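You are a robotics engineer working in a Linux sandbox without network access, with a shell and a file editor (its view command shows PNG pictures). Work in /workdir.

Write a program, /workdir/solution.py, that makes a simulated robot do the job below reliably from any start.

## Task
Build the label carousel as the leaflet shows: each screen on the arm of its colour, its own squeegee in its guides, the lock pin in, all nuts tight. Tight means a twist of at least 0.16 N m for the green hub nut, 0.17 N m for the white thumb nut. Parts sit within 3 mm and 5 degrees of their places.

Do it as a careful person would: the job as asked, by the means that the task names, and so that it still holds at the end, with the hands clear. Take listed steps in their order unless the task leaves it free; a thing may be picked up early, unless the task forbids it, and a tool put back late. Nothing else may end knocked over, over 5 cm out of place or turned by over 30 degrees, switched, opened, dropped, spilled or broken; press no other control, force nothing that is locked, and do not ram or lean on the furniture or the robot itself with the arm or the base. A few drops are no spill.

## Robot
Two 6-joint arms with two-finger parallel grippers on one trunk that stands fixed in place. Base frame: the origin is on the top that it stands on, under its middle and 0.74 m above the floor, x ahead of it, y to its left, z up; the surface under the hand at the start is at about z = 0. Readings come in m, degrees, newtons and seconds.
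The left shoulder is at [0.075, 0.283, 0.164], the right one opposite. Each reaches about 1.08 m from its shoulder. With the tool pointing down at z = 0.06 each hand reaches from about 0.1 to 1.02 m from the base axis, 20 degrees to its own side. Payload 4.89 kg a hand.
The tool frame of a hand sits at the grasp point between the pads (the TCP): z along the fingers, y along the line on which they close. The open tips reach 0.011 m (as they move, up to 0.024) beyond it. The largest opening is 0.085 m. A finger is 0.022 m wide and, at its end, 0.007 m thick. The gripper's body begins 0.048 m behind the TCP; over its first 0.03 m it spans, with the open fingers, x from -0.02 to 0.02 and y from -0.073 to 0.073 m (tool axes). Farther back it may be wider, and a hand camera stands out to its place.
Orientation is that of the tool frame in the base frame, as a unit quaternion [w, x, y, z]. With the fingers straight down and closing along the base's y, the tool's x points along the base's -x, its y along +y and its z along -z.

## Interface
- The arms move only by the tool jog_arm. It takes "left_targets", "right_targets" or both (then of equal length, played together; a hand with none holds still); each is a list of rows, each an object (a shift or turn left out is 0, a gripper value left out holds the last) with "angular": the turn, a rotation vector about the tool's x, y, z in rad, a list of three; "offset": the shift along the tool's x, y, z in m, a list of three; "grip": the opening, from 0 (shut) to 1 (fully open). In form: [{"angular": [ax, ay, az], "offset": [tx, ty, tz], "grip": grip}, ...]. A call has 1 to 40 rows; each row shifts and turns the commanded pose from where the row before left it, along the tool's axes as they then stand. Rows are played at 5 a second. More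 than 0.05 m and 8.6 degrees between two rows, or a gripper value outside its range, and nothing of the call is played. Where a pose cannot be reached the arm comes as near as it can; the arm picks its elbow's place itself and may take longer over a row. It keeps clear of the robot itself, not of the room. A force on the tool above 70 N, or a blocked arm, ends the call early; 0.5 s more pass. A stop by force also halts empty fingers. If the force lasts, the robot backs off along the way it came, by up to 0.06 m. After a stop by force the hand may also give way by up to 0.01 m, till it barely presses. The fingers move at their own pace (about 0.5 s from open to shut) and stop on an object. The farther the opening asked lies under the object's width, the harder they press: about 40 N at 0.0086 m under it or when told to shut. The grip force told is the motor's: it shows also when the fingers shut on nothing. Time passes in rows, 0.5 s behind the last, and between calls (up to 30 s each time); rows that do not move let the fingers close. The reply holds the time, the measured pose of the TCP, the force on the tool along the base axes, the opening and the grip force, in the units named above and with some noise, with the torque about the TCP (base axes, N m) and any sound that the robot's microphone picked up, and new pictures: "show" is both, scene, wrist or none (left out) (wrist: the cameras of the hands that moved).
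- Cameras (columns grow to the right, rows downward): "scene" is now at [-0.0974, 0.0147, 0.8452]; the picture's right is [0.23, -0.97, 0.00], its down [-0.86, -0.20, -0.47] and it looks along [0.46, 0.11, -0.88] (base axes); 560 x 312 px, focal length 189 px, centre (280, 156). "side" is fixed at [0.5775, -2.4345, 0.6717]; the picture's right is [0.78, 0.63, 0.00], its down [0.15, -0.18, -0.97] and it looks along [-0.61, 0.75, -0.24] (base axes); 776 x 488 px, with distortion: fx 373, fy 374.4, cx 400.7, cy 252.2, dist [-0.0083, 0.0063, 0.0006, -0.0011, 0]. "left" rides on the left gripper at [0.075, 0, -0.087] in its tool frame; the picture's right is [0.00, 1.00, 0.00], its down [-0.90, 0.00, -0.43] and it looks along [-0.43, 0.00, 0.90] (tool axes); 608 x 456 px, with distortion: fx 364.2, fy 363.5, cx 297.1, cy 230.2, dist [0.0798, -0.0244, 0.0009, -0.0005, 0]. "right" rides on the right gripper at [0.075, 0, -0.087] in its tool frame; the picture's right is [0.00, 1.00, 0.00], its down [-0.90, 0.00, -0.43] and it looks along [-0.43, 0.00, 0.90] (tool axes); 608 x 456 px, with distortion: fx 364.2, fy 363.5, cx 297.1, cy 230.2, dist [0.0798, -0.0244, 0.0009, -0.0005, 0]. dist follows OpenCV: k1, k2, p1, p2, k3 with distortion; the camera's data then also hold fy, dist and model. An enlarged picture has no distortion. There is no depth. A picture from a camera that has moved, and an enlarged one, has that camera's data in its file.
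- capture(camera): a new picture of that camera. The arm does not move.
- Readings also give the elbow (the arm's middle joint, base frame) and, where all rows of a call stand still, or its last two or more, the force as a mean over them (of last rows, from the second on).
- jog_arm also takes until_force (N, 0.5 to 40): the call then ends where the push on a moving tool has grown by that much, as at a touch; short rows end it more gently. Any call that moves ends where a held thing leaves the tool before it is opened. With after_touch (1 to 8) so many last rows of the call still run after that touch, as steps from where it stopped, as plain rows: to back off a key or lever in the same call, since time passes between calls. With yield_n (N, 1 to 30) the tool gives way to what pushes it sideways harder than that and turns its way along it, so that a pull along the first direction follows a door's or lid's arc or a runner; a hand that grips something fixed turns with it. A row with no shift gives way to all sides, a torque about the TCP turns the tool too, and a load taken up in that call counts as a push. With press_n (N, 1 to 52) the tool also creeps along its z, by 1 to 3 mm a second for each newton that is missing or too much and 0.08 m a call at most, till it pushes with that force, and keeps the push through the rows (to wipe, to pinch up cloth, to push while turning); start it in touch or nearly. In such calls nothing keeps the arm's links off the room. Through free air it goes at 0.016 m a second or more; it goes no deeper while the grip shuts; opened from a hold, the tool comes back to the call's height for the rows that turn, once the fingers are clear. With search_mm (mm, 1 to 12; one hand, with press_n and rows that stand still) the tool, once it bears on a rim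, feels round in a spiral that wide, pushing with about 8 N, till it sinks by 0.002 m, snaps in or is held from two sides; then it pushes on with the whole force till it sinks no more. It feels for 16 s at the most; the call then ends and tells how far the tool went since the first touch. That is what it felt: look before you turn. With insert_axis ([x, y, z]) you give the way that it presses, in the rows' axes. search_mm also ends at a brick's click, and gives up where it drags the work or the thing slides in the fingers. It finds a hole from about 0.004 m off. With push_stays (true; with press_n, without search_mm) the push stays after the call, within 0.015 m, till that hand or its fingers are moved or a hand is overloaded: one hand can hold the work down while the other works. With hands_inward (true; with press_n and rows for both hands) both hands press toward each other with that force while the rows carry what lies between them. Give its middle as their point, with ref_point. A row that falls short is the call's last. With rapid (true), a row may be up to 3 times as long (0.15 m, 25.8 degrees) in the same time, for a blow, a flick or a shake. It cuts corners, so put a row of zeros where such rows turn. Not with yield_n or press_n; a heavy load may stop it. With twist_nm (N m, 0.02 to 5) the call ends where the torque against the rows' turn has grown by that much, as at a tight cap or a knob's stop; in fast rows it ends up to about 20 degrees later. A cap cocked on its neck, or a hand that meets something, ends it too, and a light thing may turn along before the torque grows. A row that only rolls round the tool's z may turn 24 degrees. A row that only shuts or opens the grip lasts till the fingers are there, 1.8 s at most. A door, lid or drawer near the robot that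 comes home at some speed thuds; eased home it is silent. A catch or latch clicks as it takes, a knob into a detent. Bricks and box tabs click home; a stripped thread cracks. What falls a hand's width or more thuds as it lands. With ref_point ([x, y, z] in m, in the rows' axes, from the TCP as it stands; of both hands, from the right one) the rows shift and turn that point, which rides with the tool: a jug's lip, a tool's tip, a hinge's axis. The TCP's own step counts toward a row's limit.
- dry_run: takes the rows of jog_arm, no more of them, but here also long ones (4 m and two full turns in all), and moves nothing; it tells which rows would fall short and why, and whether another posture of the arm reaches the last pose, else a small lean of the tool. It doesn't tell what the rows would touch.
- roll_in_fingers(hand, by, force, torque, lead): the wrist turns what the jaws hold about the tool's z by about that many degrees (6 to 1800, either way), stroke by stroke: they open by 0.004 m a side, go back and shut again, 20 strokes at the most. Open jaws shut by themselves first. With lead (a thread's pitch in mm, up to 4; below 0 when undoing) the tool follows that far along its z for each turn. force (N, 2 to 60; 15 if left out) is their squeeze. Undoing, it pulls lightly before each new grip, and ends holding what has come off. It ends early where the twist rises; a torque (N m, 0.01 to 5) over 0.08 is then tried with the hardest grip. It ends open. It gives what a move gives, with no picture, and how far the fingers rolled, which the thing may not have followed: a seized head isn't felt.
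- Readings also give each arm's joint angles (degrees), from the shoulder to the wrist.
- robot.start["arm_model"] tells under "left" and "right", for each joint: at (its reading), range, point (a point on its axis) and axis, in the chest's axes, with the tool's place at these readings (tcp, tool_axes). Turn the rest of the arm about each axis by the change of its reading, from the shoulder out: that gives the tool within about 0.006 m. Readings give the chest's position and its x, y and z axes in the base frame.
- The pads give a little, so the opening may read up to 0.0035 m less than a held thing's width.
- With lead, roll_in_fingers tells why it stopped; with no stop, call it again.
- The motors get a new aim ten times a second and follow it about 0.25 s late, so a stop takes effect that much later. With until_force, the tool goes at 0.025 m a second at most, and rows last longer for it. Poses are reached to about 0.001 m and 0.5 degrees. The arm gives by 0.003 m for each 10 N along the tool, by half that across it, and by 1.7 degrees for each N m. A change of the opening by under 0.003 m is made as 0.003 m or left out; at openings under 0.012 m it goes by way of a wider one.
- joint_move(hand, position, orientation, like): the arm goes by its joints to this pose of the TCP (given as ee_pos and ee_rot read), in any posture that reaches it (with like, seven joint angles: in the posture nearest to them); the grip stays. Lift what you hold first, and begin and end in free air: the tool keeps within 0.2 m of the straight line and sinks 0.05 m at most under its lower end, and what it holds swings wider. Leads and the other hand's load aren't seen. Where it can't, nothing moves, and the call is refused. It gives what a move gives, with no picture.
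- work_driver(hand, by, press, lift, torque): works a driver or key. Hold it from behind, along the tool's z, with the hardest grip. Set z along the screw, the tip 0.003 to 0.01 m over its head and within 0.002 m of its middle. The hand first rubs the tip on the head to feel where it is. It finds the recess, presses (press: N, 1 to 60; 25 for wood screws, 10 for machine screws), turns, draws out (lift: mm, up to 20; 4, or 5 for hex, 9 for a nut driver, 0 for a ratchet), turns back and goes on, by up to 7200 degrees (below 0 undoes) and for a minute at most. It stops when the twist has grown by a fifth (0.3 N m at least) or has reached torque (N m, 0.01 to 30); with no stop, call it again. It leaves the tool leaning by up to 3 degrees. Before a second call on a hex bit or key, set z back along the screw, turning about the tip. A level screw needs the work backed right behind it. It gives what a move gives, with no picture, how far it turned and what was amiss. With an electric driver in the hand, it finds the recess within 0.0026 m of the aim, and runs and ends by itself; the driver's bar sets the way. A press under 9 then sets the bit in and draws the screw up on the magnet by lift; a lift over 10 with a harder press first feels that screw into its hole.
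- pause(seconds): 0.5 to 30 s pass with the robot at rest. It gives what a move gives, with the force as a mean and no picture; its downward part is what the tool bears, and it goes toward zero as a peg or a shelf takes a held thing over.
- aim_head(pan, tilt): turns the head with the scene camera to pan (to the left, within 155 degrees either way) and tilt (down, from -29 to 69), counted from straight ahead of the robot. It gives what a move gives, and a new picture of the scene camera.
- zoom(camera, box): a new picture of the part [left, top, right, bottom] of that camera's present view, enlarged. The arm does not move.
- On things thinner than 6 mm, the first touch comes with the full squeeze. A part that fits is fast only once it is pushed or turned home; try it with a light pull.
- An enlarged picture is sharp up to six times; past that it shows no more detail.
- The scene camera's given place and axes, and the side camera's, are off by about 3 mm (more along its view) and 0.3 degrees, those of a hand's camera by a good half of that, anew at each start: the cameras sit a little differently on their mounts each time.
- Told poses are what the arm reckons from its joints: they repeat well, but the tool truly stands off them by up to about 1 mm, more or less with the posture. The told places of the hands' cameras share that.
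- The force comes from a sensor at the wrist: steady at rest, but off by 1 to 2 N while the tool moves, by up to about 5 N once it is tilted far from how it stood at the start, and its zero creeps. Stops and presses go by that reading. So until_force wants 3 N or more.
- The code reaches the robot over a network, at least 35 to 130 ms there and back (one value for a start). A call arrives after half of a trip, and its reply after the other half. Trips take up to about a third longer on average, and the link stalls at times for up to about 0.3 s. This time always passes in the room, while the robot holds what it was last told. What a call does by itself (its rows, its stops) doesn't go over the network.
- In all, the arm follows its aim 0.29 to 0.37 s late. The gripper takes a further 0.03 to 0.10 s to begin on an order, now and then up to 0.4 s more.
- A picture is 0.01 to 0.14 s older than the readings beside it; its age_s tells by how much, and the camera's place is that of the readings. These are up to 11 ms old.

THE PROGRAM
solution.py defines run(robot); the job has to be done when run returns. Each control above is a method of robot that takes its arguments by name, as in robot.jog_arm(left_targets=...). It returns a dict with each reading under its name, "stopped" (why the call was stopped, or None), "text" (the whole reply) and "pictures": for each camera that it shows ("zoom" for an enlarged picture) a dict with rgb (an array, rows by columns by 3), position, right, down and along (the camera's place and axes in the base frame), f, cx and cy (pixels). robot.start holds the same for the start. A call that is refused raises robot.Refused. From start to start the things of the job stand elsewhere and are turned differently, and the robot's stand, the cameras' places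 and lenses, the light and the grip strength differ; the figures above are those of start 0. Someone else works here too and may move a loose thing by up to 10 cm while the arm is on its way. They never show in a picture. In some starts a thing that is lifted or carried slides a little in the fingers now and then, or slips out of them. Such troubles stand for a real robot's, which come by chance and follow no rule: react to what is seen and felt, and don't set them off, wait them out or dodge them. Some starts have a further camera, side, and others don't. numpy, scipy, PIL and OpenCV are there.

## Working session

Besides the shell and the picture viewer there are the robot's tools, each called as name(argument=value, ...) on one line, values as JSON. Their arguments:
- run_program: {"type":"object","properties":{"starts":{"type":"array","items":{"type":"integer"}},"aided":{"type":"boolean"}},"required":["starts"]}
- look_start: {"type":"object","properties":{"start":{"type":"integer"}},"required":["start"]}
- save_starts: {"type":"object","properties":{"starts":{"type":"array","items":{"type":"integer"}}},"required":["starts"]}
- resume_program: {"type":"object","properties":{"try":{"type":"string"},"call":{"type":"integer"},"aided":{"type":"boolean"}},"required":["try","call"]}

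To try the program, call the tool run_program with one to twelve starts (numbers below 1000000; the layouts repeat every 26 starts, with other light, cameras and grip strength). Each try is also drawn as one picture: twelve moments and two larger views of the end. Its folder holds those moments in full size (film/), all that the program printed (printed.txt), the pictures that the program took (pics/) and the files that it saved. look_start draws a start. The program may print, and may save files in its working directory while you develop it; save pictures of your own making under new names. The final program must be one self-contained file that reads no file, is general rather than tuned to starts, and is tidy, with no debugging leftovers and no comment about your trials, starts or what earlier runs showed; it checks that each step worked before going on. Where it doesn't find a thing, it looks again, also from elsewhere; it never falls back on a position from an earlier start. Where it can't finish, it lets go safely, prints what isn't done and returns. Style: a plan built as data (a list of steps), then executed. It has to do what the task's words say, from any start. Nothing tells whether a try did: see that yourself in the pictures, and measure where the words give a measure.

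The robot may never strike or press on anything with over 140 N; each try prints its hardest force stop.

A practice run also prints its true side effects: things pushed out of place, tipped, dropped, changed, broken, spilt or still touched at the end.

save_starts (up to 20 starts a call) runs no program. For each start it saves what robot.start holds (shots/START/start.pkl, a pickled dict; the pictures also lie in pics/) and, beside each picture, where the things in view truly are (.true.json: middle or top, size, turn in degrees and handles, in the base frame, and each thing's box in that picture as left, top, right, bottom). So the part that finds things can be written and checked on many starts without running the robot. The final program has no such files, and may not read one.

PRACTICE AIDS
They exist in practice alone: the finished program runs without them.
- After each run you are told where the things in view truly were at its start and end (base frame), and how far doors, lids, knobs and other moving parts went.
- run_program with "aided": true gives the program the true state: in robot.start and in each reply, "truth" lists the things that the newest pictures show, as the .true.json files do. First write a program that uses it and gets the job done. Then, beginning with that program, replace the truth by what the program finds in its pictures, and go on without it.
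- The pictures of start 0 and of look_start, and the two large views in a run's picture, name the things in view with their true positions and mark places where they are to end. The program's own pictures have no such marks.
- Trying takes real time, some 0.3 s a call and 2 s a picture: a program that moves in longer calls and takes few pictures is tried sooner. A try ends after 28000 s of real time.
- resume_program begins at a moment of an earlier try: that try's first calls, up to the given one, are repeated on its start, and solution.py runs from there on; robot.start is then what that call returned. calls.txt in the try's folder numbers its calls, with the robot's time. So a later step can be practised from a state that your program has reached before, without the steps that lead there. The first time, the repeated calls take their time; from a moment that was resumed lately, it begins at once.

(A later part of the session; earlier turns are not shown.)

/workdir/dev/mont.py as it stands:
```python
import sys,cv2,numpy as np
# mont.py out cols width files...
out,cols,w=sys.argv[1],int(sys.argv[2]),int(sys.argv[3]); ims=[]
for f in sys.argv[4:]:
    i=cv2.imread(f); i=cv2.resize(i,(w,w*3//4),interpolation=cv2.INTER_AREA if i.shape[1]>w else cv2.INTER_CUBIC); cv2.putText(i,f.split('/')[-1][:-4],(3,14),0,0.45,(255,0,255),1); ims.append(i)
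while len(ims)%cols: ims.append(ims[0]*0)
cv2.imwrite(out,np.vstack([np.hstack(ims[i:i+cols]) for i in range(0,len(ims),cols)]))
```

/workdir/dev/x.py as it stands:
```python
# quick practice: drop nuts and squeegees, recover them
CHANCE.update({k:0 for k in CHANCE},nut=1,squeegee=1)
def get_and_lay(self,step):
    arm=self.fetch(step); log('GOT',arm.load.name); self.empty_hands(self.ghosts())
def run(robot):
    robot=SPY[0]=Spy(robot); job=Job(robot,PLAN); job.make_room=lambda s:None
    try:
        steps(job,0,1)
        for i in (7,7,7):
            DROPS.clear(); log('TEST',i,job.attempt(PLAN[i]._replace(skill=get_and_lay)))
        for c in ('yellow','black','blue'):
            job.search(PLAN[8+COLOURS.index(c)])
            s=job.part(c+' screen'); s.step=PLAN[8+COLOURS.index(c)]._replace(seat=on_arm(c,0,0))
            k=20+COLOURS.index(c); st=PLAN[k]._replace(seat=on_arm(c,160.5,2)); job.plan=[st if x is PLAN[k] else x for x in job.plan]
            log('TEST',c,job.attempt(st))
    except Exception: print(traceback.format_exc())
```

run_program(starts=[131,138,139,140])

```text
start 131: the program ran to its end; ended at 2048 s after 664 calls; force stops 0; side effects: none; picture: runs/038_start131/film.png
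truly, at the start (base frame, m): carousel base middle [0.265, 0.21, 0.047], turned -91.0 degrees; white platen middle [0.344, 0.093, 0.006], turned -93.0 degrees; brass bearing ring middle [0.253, -0.134, 0.004], turned -143.0 degrees; four-armed rotor middle [0.421, 0.426, 0.017], turned -5.0 degrees; white collar middle [0.134, -0.004, 0.004], turned 41.0 degrees; yellow screen middle [0.475, 0.067, 0.014], turned 0.0 degrees; small yellow squeegee middle [0.467, -0.069, 0.033], turned -90.0 degrees; red screen middle [0.233, 0.404, 0.014], turned 117.0 degrees; small red squeegee middle [0.399, -0.069, 0.033], turned -90.0 degrees; blue screen middle [0.455, 0.25, 0.014], turned -177.0 degrees; small blue squeegee middle [0.501, -0.069, 0.033], turned -90.0 degrees; black screen middle [0.24, 0.066, 0.014], turned -3.0 degrees; small black squeegee middle [0.433, -0.069, 0.033], turned -90.0 degrees; green hub nut middle [0.508, -0.15, 0.008], turned 109.0 degrees; white thumb nut middle [0.17, -0.205, 0.008], turned 94.0 degrees; carousel leaflet middle [0.64, 0.225, 0.133], turned -91.0 degrees
truly, at the end (base frame, m): carousel base middle [0.265, 0.21, 0.047], turned -91.0 degrees; white platen middle [0.344, 0.093, 0.006], turned -93.0 degrees; four-armed rotor middle [0.421, 0.426, 0.017], turned -5.0 degrees; white collar middle [0.134, -0.004, 0.004], turned 41.0 degrees; yellow screen middle [0.475, 0.067, 0.014], turned 0.0 degrees; small yellow squeegee middle [0.476, 0.011, 0.029], turned 180.0 degrees; red screen middle [0.233, 0.404, 0.014], turned 117.0 degrees; small red squeegee middle [0.399, -0.069, 0.033], turned -90.0 degrees; blue screen middle [0.455, 0.25, 0.014], turned -177.0 degrees; small blue squeegee middle [0.452, 0.306, 0.029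], turned 3.0 degrees; black screen middle [0.24, 0.066, 0.014], turned -3.0 degrees; small black squeegee middle [0.433, -0.066, 0.038], turned -90.0 degrees; green hub nut middle [0.16, -0.108, 0.008], turned 123.0 degrees; white thumb nut middle [0.173, -0.208, 0.008], turned 99.0 degrees; carousel leaflet middle [0.64, 0.225, 0.133], turned -91.0 degrees
[129] get and lay hub nut (rotor): injected drop
[129] get and lay hub nut (rotor): the hub nut is not in the fingers
[169] get and lay hub nut (rotor): injected drop
[169] get and lay hub nut (rotor): the hub nut is not in the fingers
[250] get and lay hub nut (rotor): injected drop
[250] get and lay hub nut (rotor): the hub nut is not in the fingers
[478] slide on yellow squeegee (yellow screen): injected drop
[478] slide on yellow squeegee (yellow screen): the yellow squeegee is not in the fingers
[487] slide on yellow squeegee (yellow screen): the yellow squeegee has moved
[527] slide on black squeegee (black screen): injected drop
[527] slide on black squeegee (black screen): the black squeegee is not in the fingers
[536] slide on black squeegee (black screen): the black squeegee is not where it was
[553] slide on black squeegee (black screen): the black squeegee has moved
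[560] slide on black squeegee (black screen): the black squeegee is not where it was
[575] slide on black squeegee (black screen): the black squeegee has moved
[580] slide on black squeegee (black screen): the black squeegee has moved
[586] slide on black squeegee (black screen): the black squeegee has moved
[592] slide on black squeegee (black screen): the black squeegee has moved
[597] slide on black squeegee (black screen): the black squeegee has moved
[597] slide on black squeegee (black screen): the black squeegee cannot be reached
[614] slide on black squeegee (black screen): the black squeegee is not where it was
[634] slide on blue squeegee (blue screen): injected drop
[634] slide on blue squeegee (blue screen): the blue squeegee is not in the fingers
[643] slide on blue squeegee (blue screen): the blue squeegee has moved

start 138: the program ran to its end; ended at 1112 s after 536 calls; force stops 0; side effects: none; picture: runs/038_start138/film.png
truly, at the start (base frame, m): carousel base middle [0.347, 0.482, 0.047], turned -91.0 degrees; white platen middle [0.404, 0.35, 0.006], turned -80.0 degrees; brass bearing ring middle [0.285, 0.124, 0.004], turned -165.0 degrees; four-armed rotor middle [0.394, 0.677, 0.017], turned -89.0 degrees; white collar middle [0.63, 0.168, 0.004], turned -65.0 degrees; yellow screen middle [0.519, 0.333, 0.014], turned 0.0 degrees; small yellow squeegee middle [0.517, 0.181, 0.033], turned -90.0 degrees; red screen middle [0.127, 0.619, 0.014], turned -40.0 degrees; small red squeegee middle [0.449, 0.181, 0.033], turned -90.0 degrees; blue screen middle [0.525, 0.603, 0.014], turned 180.0 degrees; small blue squeegee middle [0.551, 0.181, 0.033], turned -90.0 degrees; black screen middle [0.298, 0.265,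 0.014], turned -2.0 degrees; small black squeegee middle [0.483, 0.181, 0.033], turned -90.0 degrees; orange lock pin middle [0.269, 0.372, 0.007], turned 179.0 degrees; green hub nut middle [0.198, 0.275, 0.008], turned -3.0 degrees; white thumb nut middle [0.179, 0.191, 0.008], turned -134.0 degrees
truly, at the end (base frame, m): carousel base middle [0.347, 0.482, 0.047], turned -91.0 degrees; white platen middle [0.404, 0.35, 0.006], turned -80.0 degrees; brass bearing ring middle [0.285, 0.124, 0.004], turned -165.0 degrees; four-armed rotor middle [0.394, 0.677, 0.017], turned -89.0 degrees; white collar middle [0.63, 0.168, 0.004], turned -65.0 degrees; yellow screen middle [0.519, 0.333, 0.014], turned 0.0 degrees; small yellow squeegee middle [0.515, 0.184, 0.031], turned -90.0 degrees; red screen middle [0.127, 0.619, 0.014], turned -40.0 degrees; small red squeegee middle [0.449, 0.181, 0.033], turned -90.0 degrees; blue screen middle [0.525, 0.6, 0.014], turned 180.0 degrees; small blue squeegee middle [0.526, 0.655, 0.029], turned 0.0 degrees; black screen middle [0.298, 0.265, 0.014], turned -2.0 degrees; small black squeegee middle [0.481, 0.181, 0.033], turned -90.0 degrees; orange lock pin middle [0.269, 0.372, 0.007], turned 179.0 degrees; green hub nut middle [0.131, 0.14, 0.008], turned -150.0 degrees; white thumb nut middle [0.179, 0.191, 0.008], turned -134.0 degrees
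nut is not in the fingers
[176] get and lay hub nut (rotor): injected drop
[176] get and lay hub nut (rotor): the hub nut is not in the fingers
[215] get and lay hub nut (rotor): injected drop
[215] get and lay hub nut (rotor): the hub nut is not in the fingers
[257] slide on yellow squeegee (yellow screen): injected drop
[257] slide on yellow squeegee (yellow screen): the yellow squeegee is not in the fingers
[272] slide on yellow squeegee (yellow screen): the yellow squeegee is not in the fingers
[284] slide on yellow squeegee (yellow screen): the yellow squeegee has moved
[288] slide on yellow squeegee (yellow screen): the yellow squeegee has moved
[294] slide on yellow squeegee (yellow screen): the yellow squeegee is not where it was
[305] slide on yellow squeegee (yellow screen): the yellow squeegee has moved
[309] slide on yellow squeegee (yellow screen): the yellow squeegee has moved
[313] slide on yellow squeegee (yellow screen): the yellow squeegee has moved
[317] slide on yellow squeegee (yellow screen): the yellow squeegee has moved
[321] slide on yellow squeegee (yellow screen): the yellow squeegee has moved
[329] slide on yellow squeegee (yellow screen): the yellow squeegee is not free to be taken
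[340] slide on black squeegee (black screen): the black squeegee is not where it was
[350] slide on black squeegee (black screen): the black squeegee is not where it was
[365] slide on black squeegee (black screen): the black squeegee is not in the fingers
[376] slide on black squeegee (black screen): the black squeegee has moved
[380] slide on black squeegee (black screen): the black squeegee is not where it was
[391] slide on black squeegee (black screen): the black squeegee has moved
[400] slide on black squeegee (black screen): the black squeegee is not in the fingers
[411] slide on black squeegee (black screen): the black squeegee has moved
[415] slide on black squeegee (black screen): the black squeegee has moved
[419] slide on black squeegee (black screen): the black squeegee has moved
[419] slide on black squeegee (black screen): the black squeegee cannot be reached
[430] slide on black squeegee (black screen): the black squeegee cannot be reached
[452] slide on blue squeegee (blue screen): injected drop
[452] slide on blue squeegee (blue screen): the blue squeegee is not in the fingers
[486] slide on blue squeegee (blue screen): the blue squeegee does not go down
[505] slide on blue squeegee (blue screen): the blue squeegee does not go down

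start 139: the program ran to its end; ended at 1072 s after 555 calls; force stops 0; side effects: none; picture: runs/038_start139/film.png
truly, at the start (base frame, m): carousel base middle [0.345, 0.211, 0.047], turned -91.0 degrees; white platen middle [0.524, 0.215, 0.006], turned -81.0 degrees; brass bearing ring middle [0.35, 0.099, 0.004], turned -149.0 degrees; four-armed rotor middle [0.4, 0.448, 0.017], turned -90.0 degrees; white collar middle [0.208, 0.012, 0.004], turned -32.0 degrees; yellow screen middle [0.473, 0.072, 0.014], turned -115.0 degrees; small yellow squeegee middle [0.517, -0.069, 0.033], turned -90.0 degrees; red screen middle [0.275, 0.353, 0.014], turned -180.0 degrees; small red squeegee middle [0.449, -0.069, 0.033], turned -90.0 degrees; blue screen middle [0.536, 0.363, 0.014], turned -179.0 degrees; small blue squeegee middle [0.551, -0.069, 0.033], turned -90.0 degrees; black screen middle [0.14, 0.208, 0.014], turned 179.0 degrees; small black squeegee middle [0.483, -0.069, 0.033], turned -90.0 degrees; orange lock pin middle [0.413, 0.345, 0.007], turned 57.0 degrees; green hub nut middle [0.292, 0.014, 0.008], turned 159.0 degrees; white thumb nut middle [0.217, 0.087, 0.008], turned 162.0 degrees
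truly, at the end (base frame, m): carousel base middle [0.345, 0.211, 0.047], turned -91.0 degrees; white platen middle [0.524, 0.215, 0.006], turned -81.0 degrees; brass bearing ring middle [0.35, 0.099, 0.004], turned -149.0 degrees; four-armed rotor middle [0.4, 0.448, 0.017], turned -90.0 degrees; white collar middle [0.208, 0.012, 0.004], turned -32.0 degrees; yellow screen middle [0.473, 0.072, 0.014], turned -115.0 degrees; small yellow squeegee middle [0.496, -0.072, 0.043], turned -105.0 degrees; red screen middle [0.275, 0.353, 0.014], turned -180.0 degrees; small red squeegee middle [0.449, -0.069, 0.033], turned -90.0 degrees; blue screen middle [0.536, 0.363, 0.014], turned -179.0 degrees; small blue squeegee middle [0.455, 0.086, 0.02], turned -106.0 degrees; black screen middle [0.14, 0.208, 0.014], turned 179.0 degrees; small black squeegee middle [0.481, -0.069, 0.033], turned -90.0 degrees; orange lock pin middle [0.413, 0.345, 0.007], turned 57.0 degrees; green hub nut middle [0.29, 0.051, 0.008], turned -8.0 degrees; white thumb nut middle [0.217, 0.087, 0.008], turned 162.0 degrees
 drop
[248] get and lay hub nut (rotor): the hub nut is not in the fingers
[332] slide on yellow squeegee (yellow screen): injected drop
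[332] slide on yellow squeegee (yellow screen): the yellow squeegee is not in the fingers
[344] slide on yellow squeegee (yellow screen): the yellow squeegee is not where it was
[359] slide on yellow squeegee (yellow screen): the yellow squeegee has moved
[392] slide on black squeegee (black screen): the black squeegee is not free to be taken
[407] slide on black squeegee (black screen): the black squeegee is not where it was
[418] slide on black squeegee (black screen): the black squeegee is not where it was
[438] slide on black squeegee (black screen): the black squeegee is not where it was
[447] slide on black squeegee (black screen): the black squeegee is not where it was
[458] slide on black squeegee (black screen): the black squeegee is not where it was
[473] slide on black squeegee (black screen): the black squeegee is not where it was
[483] slide on black squeegee (black screen): the black squeegee is not where it was
[492] slide on black squeegee (black screen): the black squeegee is not where it was
[502] slide on black squeegee (black screen): the black squeegee is not where it was
[514] slide on black squeegee (black screen): the black squeegee is not where it was
[523] slide on black squeegee (black screen): the black squeegee is not where it was
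[532] slide on blue squeegee (blue screen): the blue squeegee is not where it was
[541] slide on blue squeegee (blue screen): the blue squeegee is not where it was
[550] slide on blue squeegee (blue screen): the blue squeegee is not where it was
[555] slide on blue squeegee (blue screen): the blue squeegee cannot be brought to its place
[555] slide on blue squeegee (blue screen): the blue squeegee cannot be brought to its place
[555] slide on blue squeegee (blue screen): the blue squeegee cannot be brought to its place
[555] slide on blue squeegee (blue screen): the blue squeegee cannot be brought to its place
[555] slide on blue squeegee (blue screen): the blue squeegee cannot be brought to its place
[555] slide on blue squeegee (blue screen): the blue squeegee cannot be brought to its place
[555] slide on blue squeegee (blue screen): the blue squeegee cannot be brought to its place
[555] slide on blue squeegee (blue screen): the blue squeegee cannot be brought to its place
[555] slide on blue squeegee (blue screen): the blue squeegee cannot be brought to its place

start 140: the program ran to its end; ended at 1251 s after 582 calls; force stops 0; side effects: none; picture: runs/038_start140/film.png
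truly, at the start (base frame, m): carousel base middle [0.339, 0.46, 0.047], turned -90.0 degrees; white platen middle [0.374, 0.354, 0.006], turned -92.0 degrees; brass bearing ring middle [0.339, 0.184, 0.004], turned -176.0 degrees; four-armed rotor middle [0.373, 0.695, 0.017], turned 94.0 degrees; white collar middle [0.255, 0.088, 0.004], turned -174.0 degrees; yellow screen middle [0.525, 0.317, 0.014], turned 0.0 degrees; small yellow squeegee middle [0.517, 0.181, 0.033], turned -90.0 degrees; red screen middle [0.143, 0.593, 0.014], turned -28.0 degrees; small red squeegee middle [0.449, 0.181, 0.033], turned -90.0 degrees; blue screen middle [0.52, 0.6, 0.014], turned 177.0 degrees; small blue squeegee middle [0.551, 0.181, 0.033], turned -90.0 degrees; black screen middle [0.203, 0.337, 0.014], turned 100.0 degrees; small black squeegee middle [0.483, 0.181, 0.033], turned -90.0 degrees; orange lock pin middle [0.494, 0.493, 0.007], turned 53.0 degrees; green hub nut middle [0.257, 0.225, 0.008], turned -86.0 degrees; white thumb nut middle [0.617, 0.21, 0.008], turned -31.0 degrees
truly, at the end (base frame, m): carousel base middle [0.339, 0.46, 0.047], turned -90.0 degrees; white platen middle [0.374, 0.354, 0.006], turned -92.0 degrees; brass bearing ring middle [0.339, 0.184, 0.004], turned -176.0 degrees; four-armed rotor middle [0.373, 0.695, 0.017], turned 94.0 degrees; white collar middle [0.255, 0.088, 0.004], turned -174.0 degrees; yellow screen middle [0.522, 0.32, 0.014], turned -2.0 degrees; small yellow squeegee middle [0.529, 0.251, 0.029], turned -23.0 degrees; red screen middle [0.143, 0.593, 0.014], turned -28.0 degrees; small red squeegee middle [0.449, 0.181, 0.033], turned -90.0 degrees; blue screen middle [0.52, 0.601, 0.014], turned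 177.0 degrees; small blue squeegee middle [0.522, 0.656, 0.029], turned -3.0 degrees; black screen middle [0.203, 0.337, 0.014], turned 100.0 degrees; small black squeegee middle [0.481, 0.181, 0.038], turned -89.0 degrees; orange lock pin middle [0.494, 0.493, 0.007], turned 53.0 degrees; green hub nut middle [0.212, 0.18, 0.008], turned -157.0 degrees; white thumb nut middle [0.624, 0.212, 0.008], turned -32.0 degrees
): injected drop
[89] get and lay hub nut (rotor): the hub nut is not in the fingers
[131] get and lay hub nut (rotor): injected drop
[131] get and lay hub nut (rotor): the hub nut is not in the fingers
[217] get and lay hub nut (rotor): injected drop
[217] get and lay hub nut (rotor): the hub nut is not in the fingers
[286] slide on yellow squeegee (yellow screen): injected drop
[286] slide on yellow squeegee (yellow screen): the yellow squeegee is not in the fingers
[301] slide on yellow squeegee (yellow screen): the yellow squeegee is not in the fingers
[317] slide on yellow squeegee (yellow screen): the yellow squeegee is not where it was
[335] slide on yellow squeegee (yellow screen): the yellow squeegee has moved
[339] slide on yellow squeegee (yellow screen): the yellow squeegee has moved
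[343] slide on yellow squeegee (yellow screen): the yellow squeegee has moved
[347] slide on yellow squeegee (yellow screen): the yellow squeegee is not where it was
[366] slide on yellow squeegee (yellow screen): the yellow squeegee is not where it was
[383] slide on yellow squeegee (yellow screen): the yellow squeegee is not where it was
[398] slide on yellow squeegee (yellow screen): the yellow squeegee has moved
[402] slide on yellow squeegee (yellow screen): the yellow squeegee has moved
[418] slide on black squeegee (black screen): injected drop
[418] slide on black squeegee (black screen): the black squeegee is not in the fingers
[428] slide on black squeegee (black screen): the black squeegee has moved
[432] slide on black squeegee (black screen): the black squeegee has moved
[436] slide on black squeegee (black screen): the black squeegee is not where it was
[445] slide on black squeegee (black screen): the black squeegee has moved
[455] slide on black squeegee (black screen): the black squeegee is not in the fingers
[463] slide on black squeegee (black screen): the black squeegee is not where it was
[476] slide on black squeegee (black screen): the black squeegee is not in the fingers
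[484] slide on black squeegee (black screen): the black squeegee is not where it was
[491] slide on black squeegee (black screen): the black squeegee is not where it was
[498] slide on black squeegee (black screen): the black squeegee is not where it was
[519] slide on blue squeegee (blue screen): injected drop
[519] slide on blue squeegee (blue screen): the blue squeegee is not in the fingers
[530] slide on blue squeegee (blue screen): the blue squeegee is not where it was
```

```bash
cd /workdir; for s in 131 138 139 140; do echo == $s; grep "INJ\|PRINT\|WAY\|TEST\|check .*squeegee.*OK\|held" runs/038_start$s/log.txt | awk '/WAY yellow squ/{f=1} f' | sed 's/squeegee/Q/g; s/slide on [a-z]* Q ([a-z]* screen)//; s/ t[0-9]* c[0-9]*//' | cut -c1-130 | head -38; done
```

```text
== 131
[462] WAY yellow Q right cost 0.08 pick (467.0 -68.8 57.0 yaw -180.0 lean 0.0) place (476.1 12.2 54.0 yaw -90.1 lean 0.0)
[467]   check yellow Q (467.1 -68.7 6.0 yaw 0.0 lean 0.0) score 0.99 n 126 col 0.73 OK
[475] INJECT yellow Q (463.9 -69.2 68.0 yaw 0.0 lean 3.8)
[478] PRINT : injected drop
[478] PRINT : the yellow Q is not in the fingers
[483]   check yellow Q (468.3 -63.9 16.9 yaw -1.0 lean 0.3) score 0.95 n 92 col 0.15 OK
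[483]   check yellow Q (468.3 -63.8 16.9 yaw 179.0 lean 0.3) score 0.95 n 92 col 0.15 OK
[483] WAY yellow Q right cost 0.34 pick (468.3 -63.6 67.9 yaw 179.0 lean 0.3) place (476.1 12.2 54.0 yaw -90.1 lean 0.0)
[487]   check yellow Q (465.1 -69.5 13.4 yaw 1.3 lean 6.5) score 0.85 n 115 col 0.80 OK
[487] PRINT : the yellow Q has moved
[487] WAY yellow Q left cost 0.44 pick (466.3 -63.8 64.0 yaw -178.7 lean 6.5) place (476.1 12.2 54.0 yaw 89.9 lean 0.0)
[493]   check yellow Q (467.7 -70.3 11.9 yaw 0.3 lean 9.0) score 0.98 n 145 col 0.40 OK
[505]   held score 0.84 n 95 change in tool [ 0.41  0.24  0.23 -0.18  0.74 -0.13] opening 62.8
[512] TEST yellow True
[512] WAY black Q left cost 0.03 pick (433.0 -68.8 57.0 yaw -180.0 lean 0.0) place (238.4 10.9 54.0 yaw 87.0 lean 0.0)
[516]   check black Q (433.2 -68.6 6.0 yaw -0.0 lean 0.0) score 0.90 n 114 col 0.73 OK
[524] INJECT black Q (435.8 -66.3 67.9 yaw -0.1 lean 3.5)
[527] PRINT : injected drop
[527] PRINT : the black Q is not in the fingers
[532]   check black Q (285.5 50.0 18.7 yaw 167.6 lean 84.0) score 0.82 n 94 col 0.29 OK
[532]   check black Q (286.3 49.9 20.3 yaw 166.9 lean 84.5) score 0.80 n 93 col 0.24 OK
[532]   check black Q (243.2 29.7 21.5 yaw 6.8 lean 88.7) score 0.78 n 134 col 0.33 OK
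[532]   check black Q (247.8 29.4 24.0 yaw 127.0 lean 88.8) score 0.74 n 126 col 0.33 OK
[532]   check black Q (243.6 29.7 22.2 yaw 6.3 lean 88.8) score 0.79 n 134 col 0.33 OK
[532] WAY black Q left cost 2.14 pick (242.6 52.1 40.3 yaw 175.9 lean 39.0) place (237.6 -6.1 47.9 yaw 87.0 lean 45.0)
[536] PRINT : the black Q is not where it was
[547]   check black Q (242.1 30.1 20.8 yaw 170.3 lean 89.5) score 0.94 n 137 col 0.19 OK
[547] WAY black Q right cost 3.82 pick (245.9 77.1 38.0 yaw -91.8 lean 15.2) place (100.4 -109.1 21.7 yaw 180.0 lean 15.0)
[553]   check black Q (240.2 38.7 14.0 yaw -174.9 lean 88.3) score 0.85 n 82 col 0.22 OK
[553] PRINT : the black Q has moved
[553] WAY black Q left cost 4.24 pick (222.0 67.4 36.2 yaw -3.0 lean 4.1) place (240.0 -92.9 23.7 yaw 90.0 lean 15.0)
[560] PRINT : the black Q is not where it was
[571]   check black Q (242.8 27.6 21.9 yaw -140.1 lean 85.7) score 0.88 n 91 col 0.16 OK
[571] WAY black Q left cost 4.69 pick (244.6 41.4 37.5 yaw -92.6 lean 11.7) place (232.8 -56.5 21.7 yaw 120.0 lean 15.0)
[575]   check black Q (241.2 40.9 11.8 yaw -98.0 lean 86.6) score 0.85 n 63 col 1.41 OK
[575] PRINT : the black Q has moved
[575] WAY black Q left cost 5.71 pick (260.3 68.2 29.4 yaw -0.6 lean 29.9) place (262.2 -68.9 24.3 yaw 180.0 lean 30.0)
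[580]   check black Q (228.9 39.8 11.6 yaw 94.7 lean 85.0) score 0.84 n 139 col 0.54 OK
== 138
[241] WAY yellow Q left cost 0.08 pick (516.6 181.2 57.0 yaw -179.8 lean 0.0) place (519.2 277.4 54.0 yaw 90.4 lean 0.0)
[246]   check yellow Q (517.1 180.9 6.1 yaw 0.1 lean 0.0) score 0.99 n 125 col 0.94 OK
[254] INJECT yellow Q (521.1 181.3 68.4 yaw 0.1 lean 5.3)
[257] PRINT : injected drop
[257] PRINT : the yellow Q is not in the fingers
[262]   check yellow Q (526.2 181.9 69.3 yaw -1.5 lean 86.0) score 0.86 n 120 col 0.55 OK
[262]   check yellow Q (478.6 181.9 67.9 yaw 41.8 lean 87.0) score 0.85 n 100 col 0.21 OK
[262]   check yellow Q (507.6 182.0 65.1 yaw -3.8 lean 90.0) score 0.79 n 109 col 1.07 OK
[262] WAY yellow Q left cost 2.35 pick (480.1 181.9 83.1 yaw -179.9 lean 49.0) place (519.0 294.4 47.9 yaw -89.6 lean 45.0)
[266]   check yellow Q (525.1 183.4 71.2 yaw -2.4 lean 83.9) score 0.69 n 106 col 0.43 OK
[272] PRINT : the yellow Q is not in the fingers
[277]   check yellow Q (550.4 181.8 69.0 yaw 3.1 lean 80.2) score 0.87 n 91 col 0.40 OK
[277]   check yellow Q (512.5 160.3 48.7 yaw -172.2 lean 89.0) score 0.84 n 80 col 0.28 OK
[277]   check yellow Q (503.8 184.9 17.9 yaw -0.9 lean 3.6) score 0.87 n 117 col 0.31 OK
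[277]   check yellow Q (505.0 184.9 18.3 yaw 179.1 lean 3.9) score 0.87 n 134 col 0.26 OK
[277] WAY yellow Q right cost 2.56 pick (503.2 181.7 78.1 yaw 179.2 lean 54.8) place (519.3 260.4 47.9 yaw 90.4 lean 45.0)
[284]   check yellow Q (532.4 179.9 71.7 yaw -12.7 lean 76.7) score 0.68 n 72 col 0.51 OK
[284] PRINT : the yellow Q has moved
[284] WAY yellow Q right cost 3.69 pick (484.9 182.6 77.9 yaw -179.2 lean 58.3) place (519.3 260.4 47.9 yaw 90.4 lean 45.0)
[288]   check yellow Q (520.3 181.3 70.6 yaw -13.0 lean 77.8) score 0.72 n 80 col 1.62 OK
[288] PRINT : the yellow Q has moved
[288] WAY yellow Q left cost 3.32 pick (472.9 184.2 77.7 yaw -179.9 lean 57.3) place (519.0 294.4 47.9 yaw -89.6 lean 45.0)
[294] PRINT : the yellow Q is not where it was
[299]   check yellow Q (493.8 184.5 17.5 yaw 0.1 lean 4.7) score 0.85 n 82 col 0.20 OK
[299]   check yellow Q (539.1 183.1 69.4 yaw 21.2 lean 84.1) score 0.85 n 107 col 0.18 OK
[299]   check yellow Q (479.2 182.9 65.7 yaw 44.9 lean 88.1) score 0.85 n 101 col 0.23 OK
[299]   check yellow Q (504.9 160.9 53.4 yaw -18.0 lean 88.6) score 0.86 n 99 col 0.31 OK
[299]   check yellow Q (507.6 183.3 70.5 yaw -12.8 lean 88.8) score 0.78 n 107 col 1.11 OK
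[299] WAY yellow Q right cost 3.75 pick (527.5 188.2 73.2 yaw 179.5 lean 10.8) place (181.4 239.6 23.7 yaw 120.0 lean 15.0)
[305]   check yellow Q (504.6 159.6 47.4 yaw -9.4 lean 89.9) score 0.90 n 106 col 0.40 OK
[305] PRINT : the yellow Q has moved
[305] WAY yellow Q right cost 4.16 pick (502.3 186.7 66.0 yaw -179.6 lean 15.8) place (171.1 261.2 23.7 yaw 30.0 lean 15.0)
[309]   check yellow Q (498.0 159.9 42.0 yaw -13.9 lean 89.2) score 0.75 n 88 col 0.60 OK
[309] PRINT : the yellow Q has moved
[309] WAY yellow Q right cost 4.23 pick (519.1 187.1 59.4 yaw -0.2 lean 3.5) place (158.4 241.2 21.5 yaw -120.0 lean 0.0)
[313]   check yellow Q (511.2 160.5 39.6 yaw -141.4 lean 89.0) score 0.85 n 79 col 0.15 OK
[313] PRINT : the yellow Q has moved
[313] WAY yellow Q right cost 3.79 pick (511.5 187.8 55.6 yaw -179.8 lean 1.7) place (169.4 260.3 21.5 yaw 30.0 lean 0.0)
== 139
[316] WAY yellow Q right cost 0.05 pick (516.9 -68.7 57.0 yaw -179.8 lean 0.0) place (423.9 92.2 54.0 yaw 154.7 lean 0.0)
[321]   check yellow Q (516.8 -68.7 6.1 yaw 0.1 lean 0.0) score 0.98 n 124 col 0.63 OK
[329] INJECT yellow Q (523.6 -70.2 68.3 yaw 0.2 lean 7.5)
[332] PRINT : injected drop
[332] PRINT : the yellow Q is not in the fingers
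[340]   check yellow Q (503.1 -83.1 53.7 yaw 109.8 lean 88.2) score 0.82 n 132 col 1.45 OK
[340] WAY yellow Q right cost 2.99 pick (517.6 -84.3 67.7 yaw -179.8 lean 5.3) place (163.5 -121.0 19.5 yaw -120.0 lean 0.0)
[344] PRINT : the yellow Q is not where it was
[355]   check yellow Q (489.6 -84.2 68.6 yaw 147.6 lean 85.4) score 0.70 n 88 col 1.40 OK
[355]   check yellow Q (492.1 -82.3 53.2 yaw -53.7 lean 87.6) score 0.72 n 88 col 1.40 OK
[355] WAY yellow Q right cost 2.64 pick (536.3 -81.8 72.1 yaw 176.3 lean 42.6) place (439.3 84.9 47.9 yaw -25.3 lean 45.0)
[359]   check yellow Q (491.1 -70.5 46.9 yaw -70.9 lean 88.5) score 0.80 n 115 col 1.39 OK
[359] PRINT : the yellow Q has moved
[359] WAY yellow Q right cost 3.19 pick (535.6 -69.2 65.0 yaw 175.9 lean 43.7) place (408.5 99.5 47.9 yaw 154.7 lean 45.0)
[363]   check yellow Q (491.5 -67.8 45.0 yaw -71.2 lean 88.5) score 0.83 n 115 col 1.42 OK
[375]   held score 0.79 n 92 change in tool [ 1.55 -0.03 -2.19 -0.02 -0.03  0.32] opening 62.8
[384] TEST yellow True
[384] WAY black Q right cost 0.01 pick (482.9 -68.8 57.0 yaw -179.8 lean 0.0) place (144.6 261.6 54.0 yaw -91.6 lean 0.0)
[388]   check black Q (477.9 -68.8 6.0 yaw -0.0 lean 0.0) score 0.75 n 95 col 0.55 OK
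[392] PRINT : the black Q is not free to be taken
[397]   check black Q (438.2 -171.0 -0.0 yaw 90.4 lean 0.0) score 0.72 n 88 col 0.56 OK
[402] WAY black Q right cost 1.58 pick (438.2 -174.9 54.0 yaw 90.4 lean 36.0) place (144.5 257.8 57.0 yaw 88.4 lean 36.0)
[407] PRINT : the black Q is not where it was
[414]   check black Q (436.9 -133.8 0.0 yaw 90.0 lean 0.0) score 0.77 n 87 col 0.51 OK
[414] WAY black Q right cost 1.36 pick (436.9 -137.7 54.0 yaw -90.0 lean 36.0) place (144.5 257.8 57.0 yaw -91.6 lean 36.0)
[418] PRINT : the black Q is not where it was
[434]   check black Q (427.7 -253.2 0.0 yaw 90.4 lean 0.0) score 0.76 n 100 col 0.58 OK
[434] WAY black Q right cost 1.40 pick (427.7 -249.3 54.0 yaw 90.4 lean 36.0) place (144.5 257.8 57.0 yaw -91.6 lean 36.0)
[438] PRINT : the black Q is not where it was
[443]   check black Q (446.7 -242.4 0.0 yaw 90.1 lean 0.0) score 0.75 n 97 col 0.12 OK
[443] WAY black Q right cost 2.00 pick (446.7 -238.5 54.0 yaw 90.1 lean 36.0) place (144.5 257.8 57.0 yaw -91.6 lean 36.0)
[447] PRINT : the black Q is not where it was
[454]   check black Q (395.6 -251.2 0.0 yaw 90.1 lean 0.0) score 0.87 n 84 col 0.57 OK
[454] WAY black Q right cost 2.56 pick (395.6 -255.1 54.0 yaw 90.1 lean 36.0) place (144.5 257.8 57.0 yaw 88.4 lean 36.0)
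[458] PRINT : the black Q is not where it was
[468]   check black Q (384.7 -251.9 0.0 yaw 90.4 lean 0.0) score 0.82 n 82 col 0.57 OK
[468] WAY black Q right cost 2.34 pick (384.6 -248.0 54.0 yaw 90.4 lean 36.0) place (144.5 257.8 57.0 yaw -91.6 lean 36.0)
[473] PRINT : the black Q is not where it was
== 140
[270] WAY yellow Q left cost 0.20 pick (517.0 180.8 57.0 yaw -179.9 lean 0.0) place (523.7 261.6 54.0 yaw 89.9 lean 0.0)
[275]   check yellow Q (516.4 180.8 6.1 yaw -0.2 lean 0.0) score 0.99 n 125 col 0.72 OK
[283] INJECT yellow Q (509.4 183.2 68.2 yaw -0.6 lean 6.9)
[286] PRINT : injected drop
[286] PRINT : the yellow Q is not in the fingers
[291]   check yellow Q (518.1 221.9 45.8 yaw -143.7 lean 85.5) score 0.74 n 119 col 0.48 OK
[291] WAY yellow Q left cost 4.89 pick (538.0 252.2 60.0 yaw 55.9 lean 40.6) place (97.3 700.2 22.0 yaw -0.0 lean 45.0)
[295]   check yellow Q (517.3 223.3 45.7 yaw -140.0 lean 84.5) score 0.81 n 101 col 0.28 OK
[301] PRINT : the yellow Q is not in the fingers
[313]   check yellow Q (516.7 278.4 26.8 yaw -43.8 lean 87.5) score 0.82 n 105 col 0.76 OK
[313]   check yellow Q (516.7 278.4 26.7 yaw -43.3 lean 87.6) score 0.82 n 105 col 0.76 OK
[313]   check yellow Q (516.7 278.5 26.8 yaw -46.4 lean 87.3) score 0.82 n 105 col 0.76 OK
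[313] WAY yellow Q left cost 3.16 pick (518.5 324.1 41.7 yaw 83.7 lean 47.7) place (523.7 278.6 47.9 yaw -90.1 lean 45.0)
[317] PRINT : the yellow Q is not where it was
[328]   check yellow Q (539.8 274.2 41.7 yaw 64.2 lean 77.5) score 0.80 n 135 col 0.21 OK
[328] WAY yellow Q right cost 3.79 pick (531.9 257.3 54.7 yaw -115.3 lean 27.5) place (124.2 190.4 21.7 yaw -60.0 lean 15.0)
[335]   check yellow Q (536.9 267.2 42.4 yaw 1.8 lean 83.7) score 0.78 n 129 col 0.45 OK
[335] PRINT : the yellow Q has moved
[335] WAY yellow Q right cost 3.57 pick (526.2 253.5 57.0 yaw -113.6 lean 24.1) place (124.2 190.4 21.7 yaw -60.0 lean 15.0)
[339]   check yellow Q (532.7 266.4 49.7 yaw 41.0 lean 73.6) score 0.74 n 104 col 0.48 OK
[339] PRINT : the yellow Q has moved
[339] WAY yellow Q right cost 3.40 pick (538.0 229.8 60.6 yaw 153.9 lean 17.9) place (141.1 159.3 21.5 yaw -120.0 lean 0.0)
[343]   check yellow Q (532.2 263.0 54.5 yaw 36.9 lean 69.4) score 0.77 n 125 col 0.44 OK
[343] PRINT : the yellow Q has moved
[343] WAY yellow Q right cost 3.64 pick (536.8 224.5 66.5 yaw 157.5 lean 20.9) place (118.1 201.0 23.7 yaw -60.0 lean 15.0)
[347] PRINT : the yellow Q is not where it was
[359]   check yellow Q (516.1 278.8 26.4 yaw -60.3 lean 85.0) score 0.72 n 87 col 0.91 OK
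[359]   check yellow Q (516.2 278.9 25.9 yaw -56.5 lean 85.4) score 0.73 n 87 col 0.91 OK
[359] WAY yellow Q left cost 3.41 pick (518.2 325.8 38.1 yaw -99.0 lean 58.7) place (523.6 245.6 48.9 yaw -90.1 lean 36.0)
[366] PRINT : the yellow Q is not where it was
[377]   check yellow Q (521.4 281.8 24.2 yaw 125.5 lean 88.9) score 0.79 n 127 col 0.78 OK
[377]   check yellow Q (499.8 305.2 23.6 yaw 126.8 lean 88.9) score 0.86 n 137 col 1.13 OK
[377]   check yellow Q (521.4 281.8 24.2 yaw 125.5 lean 88.9) score 0.79 n 127 col 0.78 OK
[377]   check yellow Q (521.3 281.8 21.6 yaw 122.1 lean 88.8) score 0.85 n 135 col 0.73 OK
[377]   check yellow Q (500.1 305.0 34.2 yaw 135.5 lean 89.0) score 0.82 n 131 col 1.14 OK
[377] WAY yellow Q right cost 5.41 pick (535.2 303.3 39.9 yaw 176.2 lean 43.9) place (138.0 220.3 22.0 yaw 180.0 lean 45.0)
[383] PRINT : the yellow Q is not where it was
[394]   check yellow Q (523.4 278.5 26.4 yaw -137.9 lean 86.7) score 0.79 n 101 col 0.59 OK
```

```bash
cd /workdir; R=runs/038_start; python dev/mont.py /tmp/m.png 4 400 ${R}131/o493_yellow_squeegee.jpg ${R}131/o547_black_squeegee.jpg ${R}138/o262_yellow_squeegee.jpg ${R}138/o266_yellow_squeegee.jpg  ${R}138/o284_yellow_squeegee.jpg ${R}139/o340_yellow_squeegee.jpg ${R}139/o359_yellow_squeegee.jpg ${R}139/o388_black_squeegee.jpg ${R}140/o291_yellow_squeegee.jpg ${R}140/o295_yellow_squeegee.jpg ${R}140/o313_yellow_squeegee.jpg ${R}140/o335_yellow_squeegee.jpg ${R}140/o428_black_squeegee.jpg ${R}138/o340_black_squeegee.jpg ${R}139/o434_black_squeegee.jpg runs/033_start149/o1102_blue_squeegee.jpg; ls runs/033_start149/o110*
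```

```text
runs/033_start149/o1102_blue_squeegee.jpg
runs/033_start149/o1107_blue_squeegee.jpg
runs/033_start149/o110_platen.jpg
```

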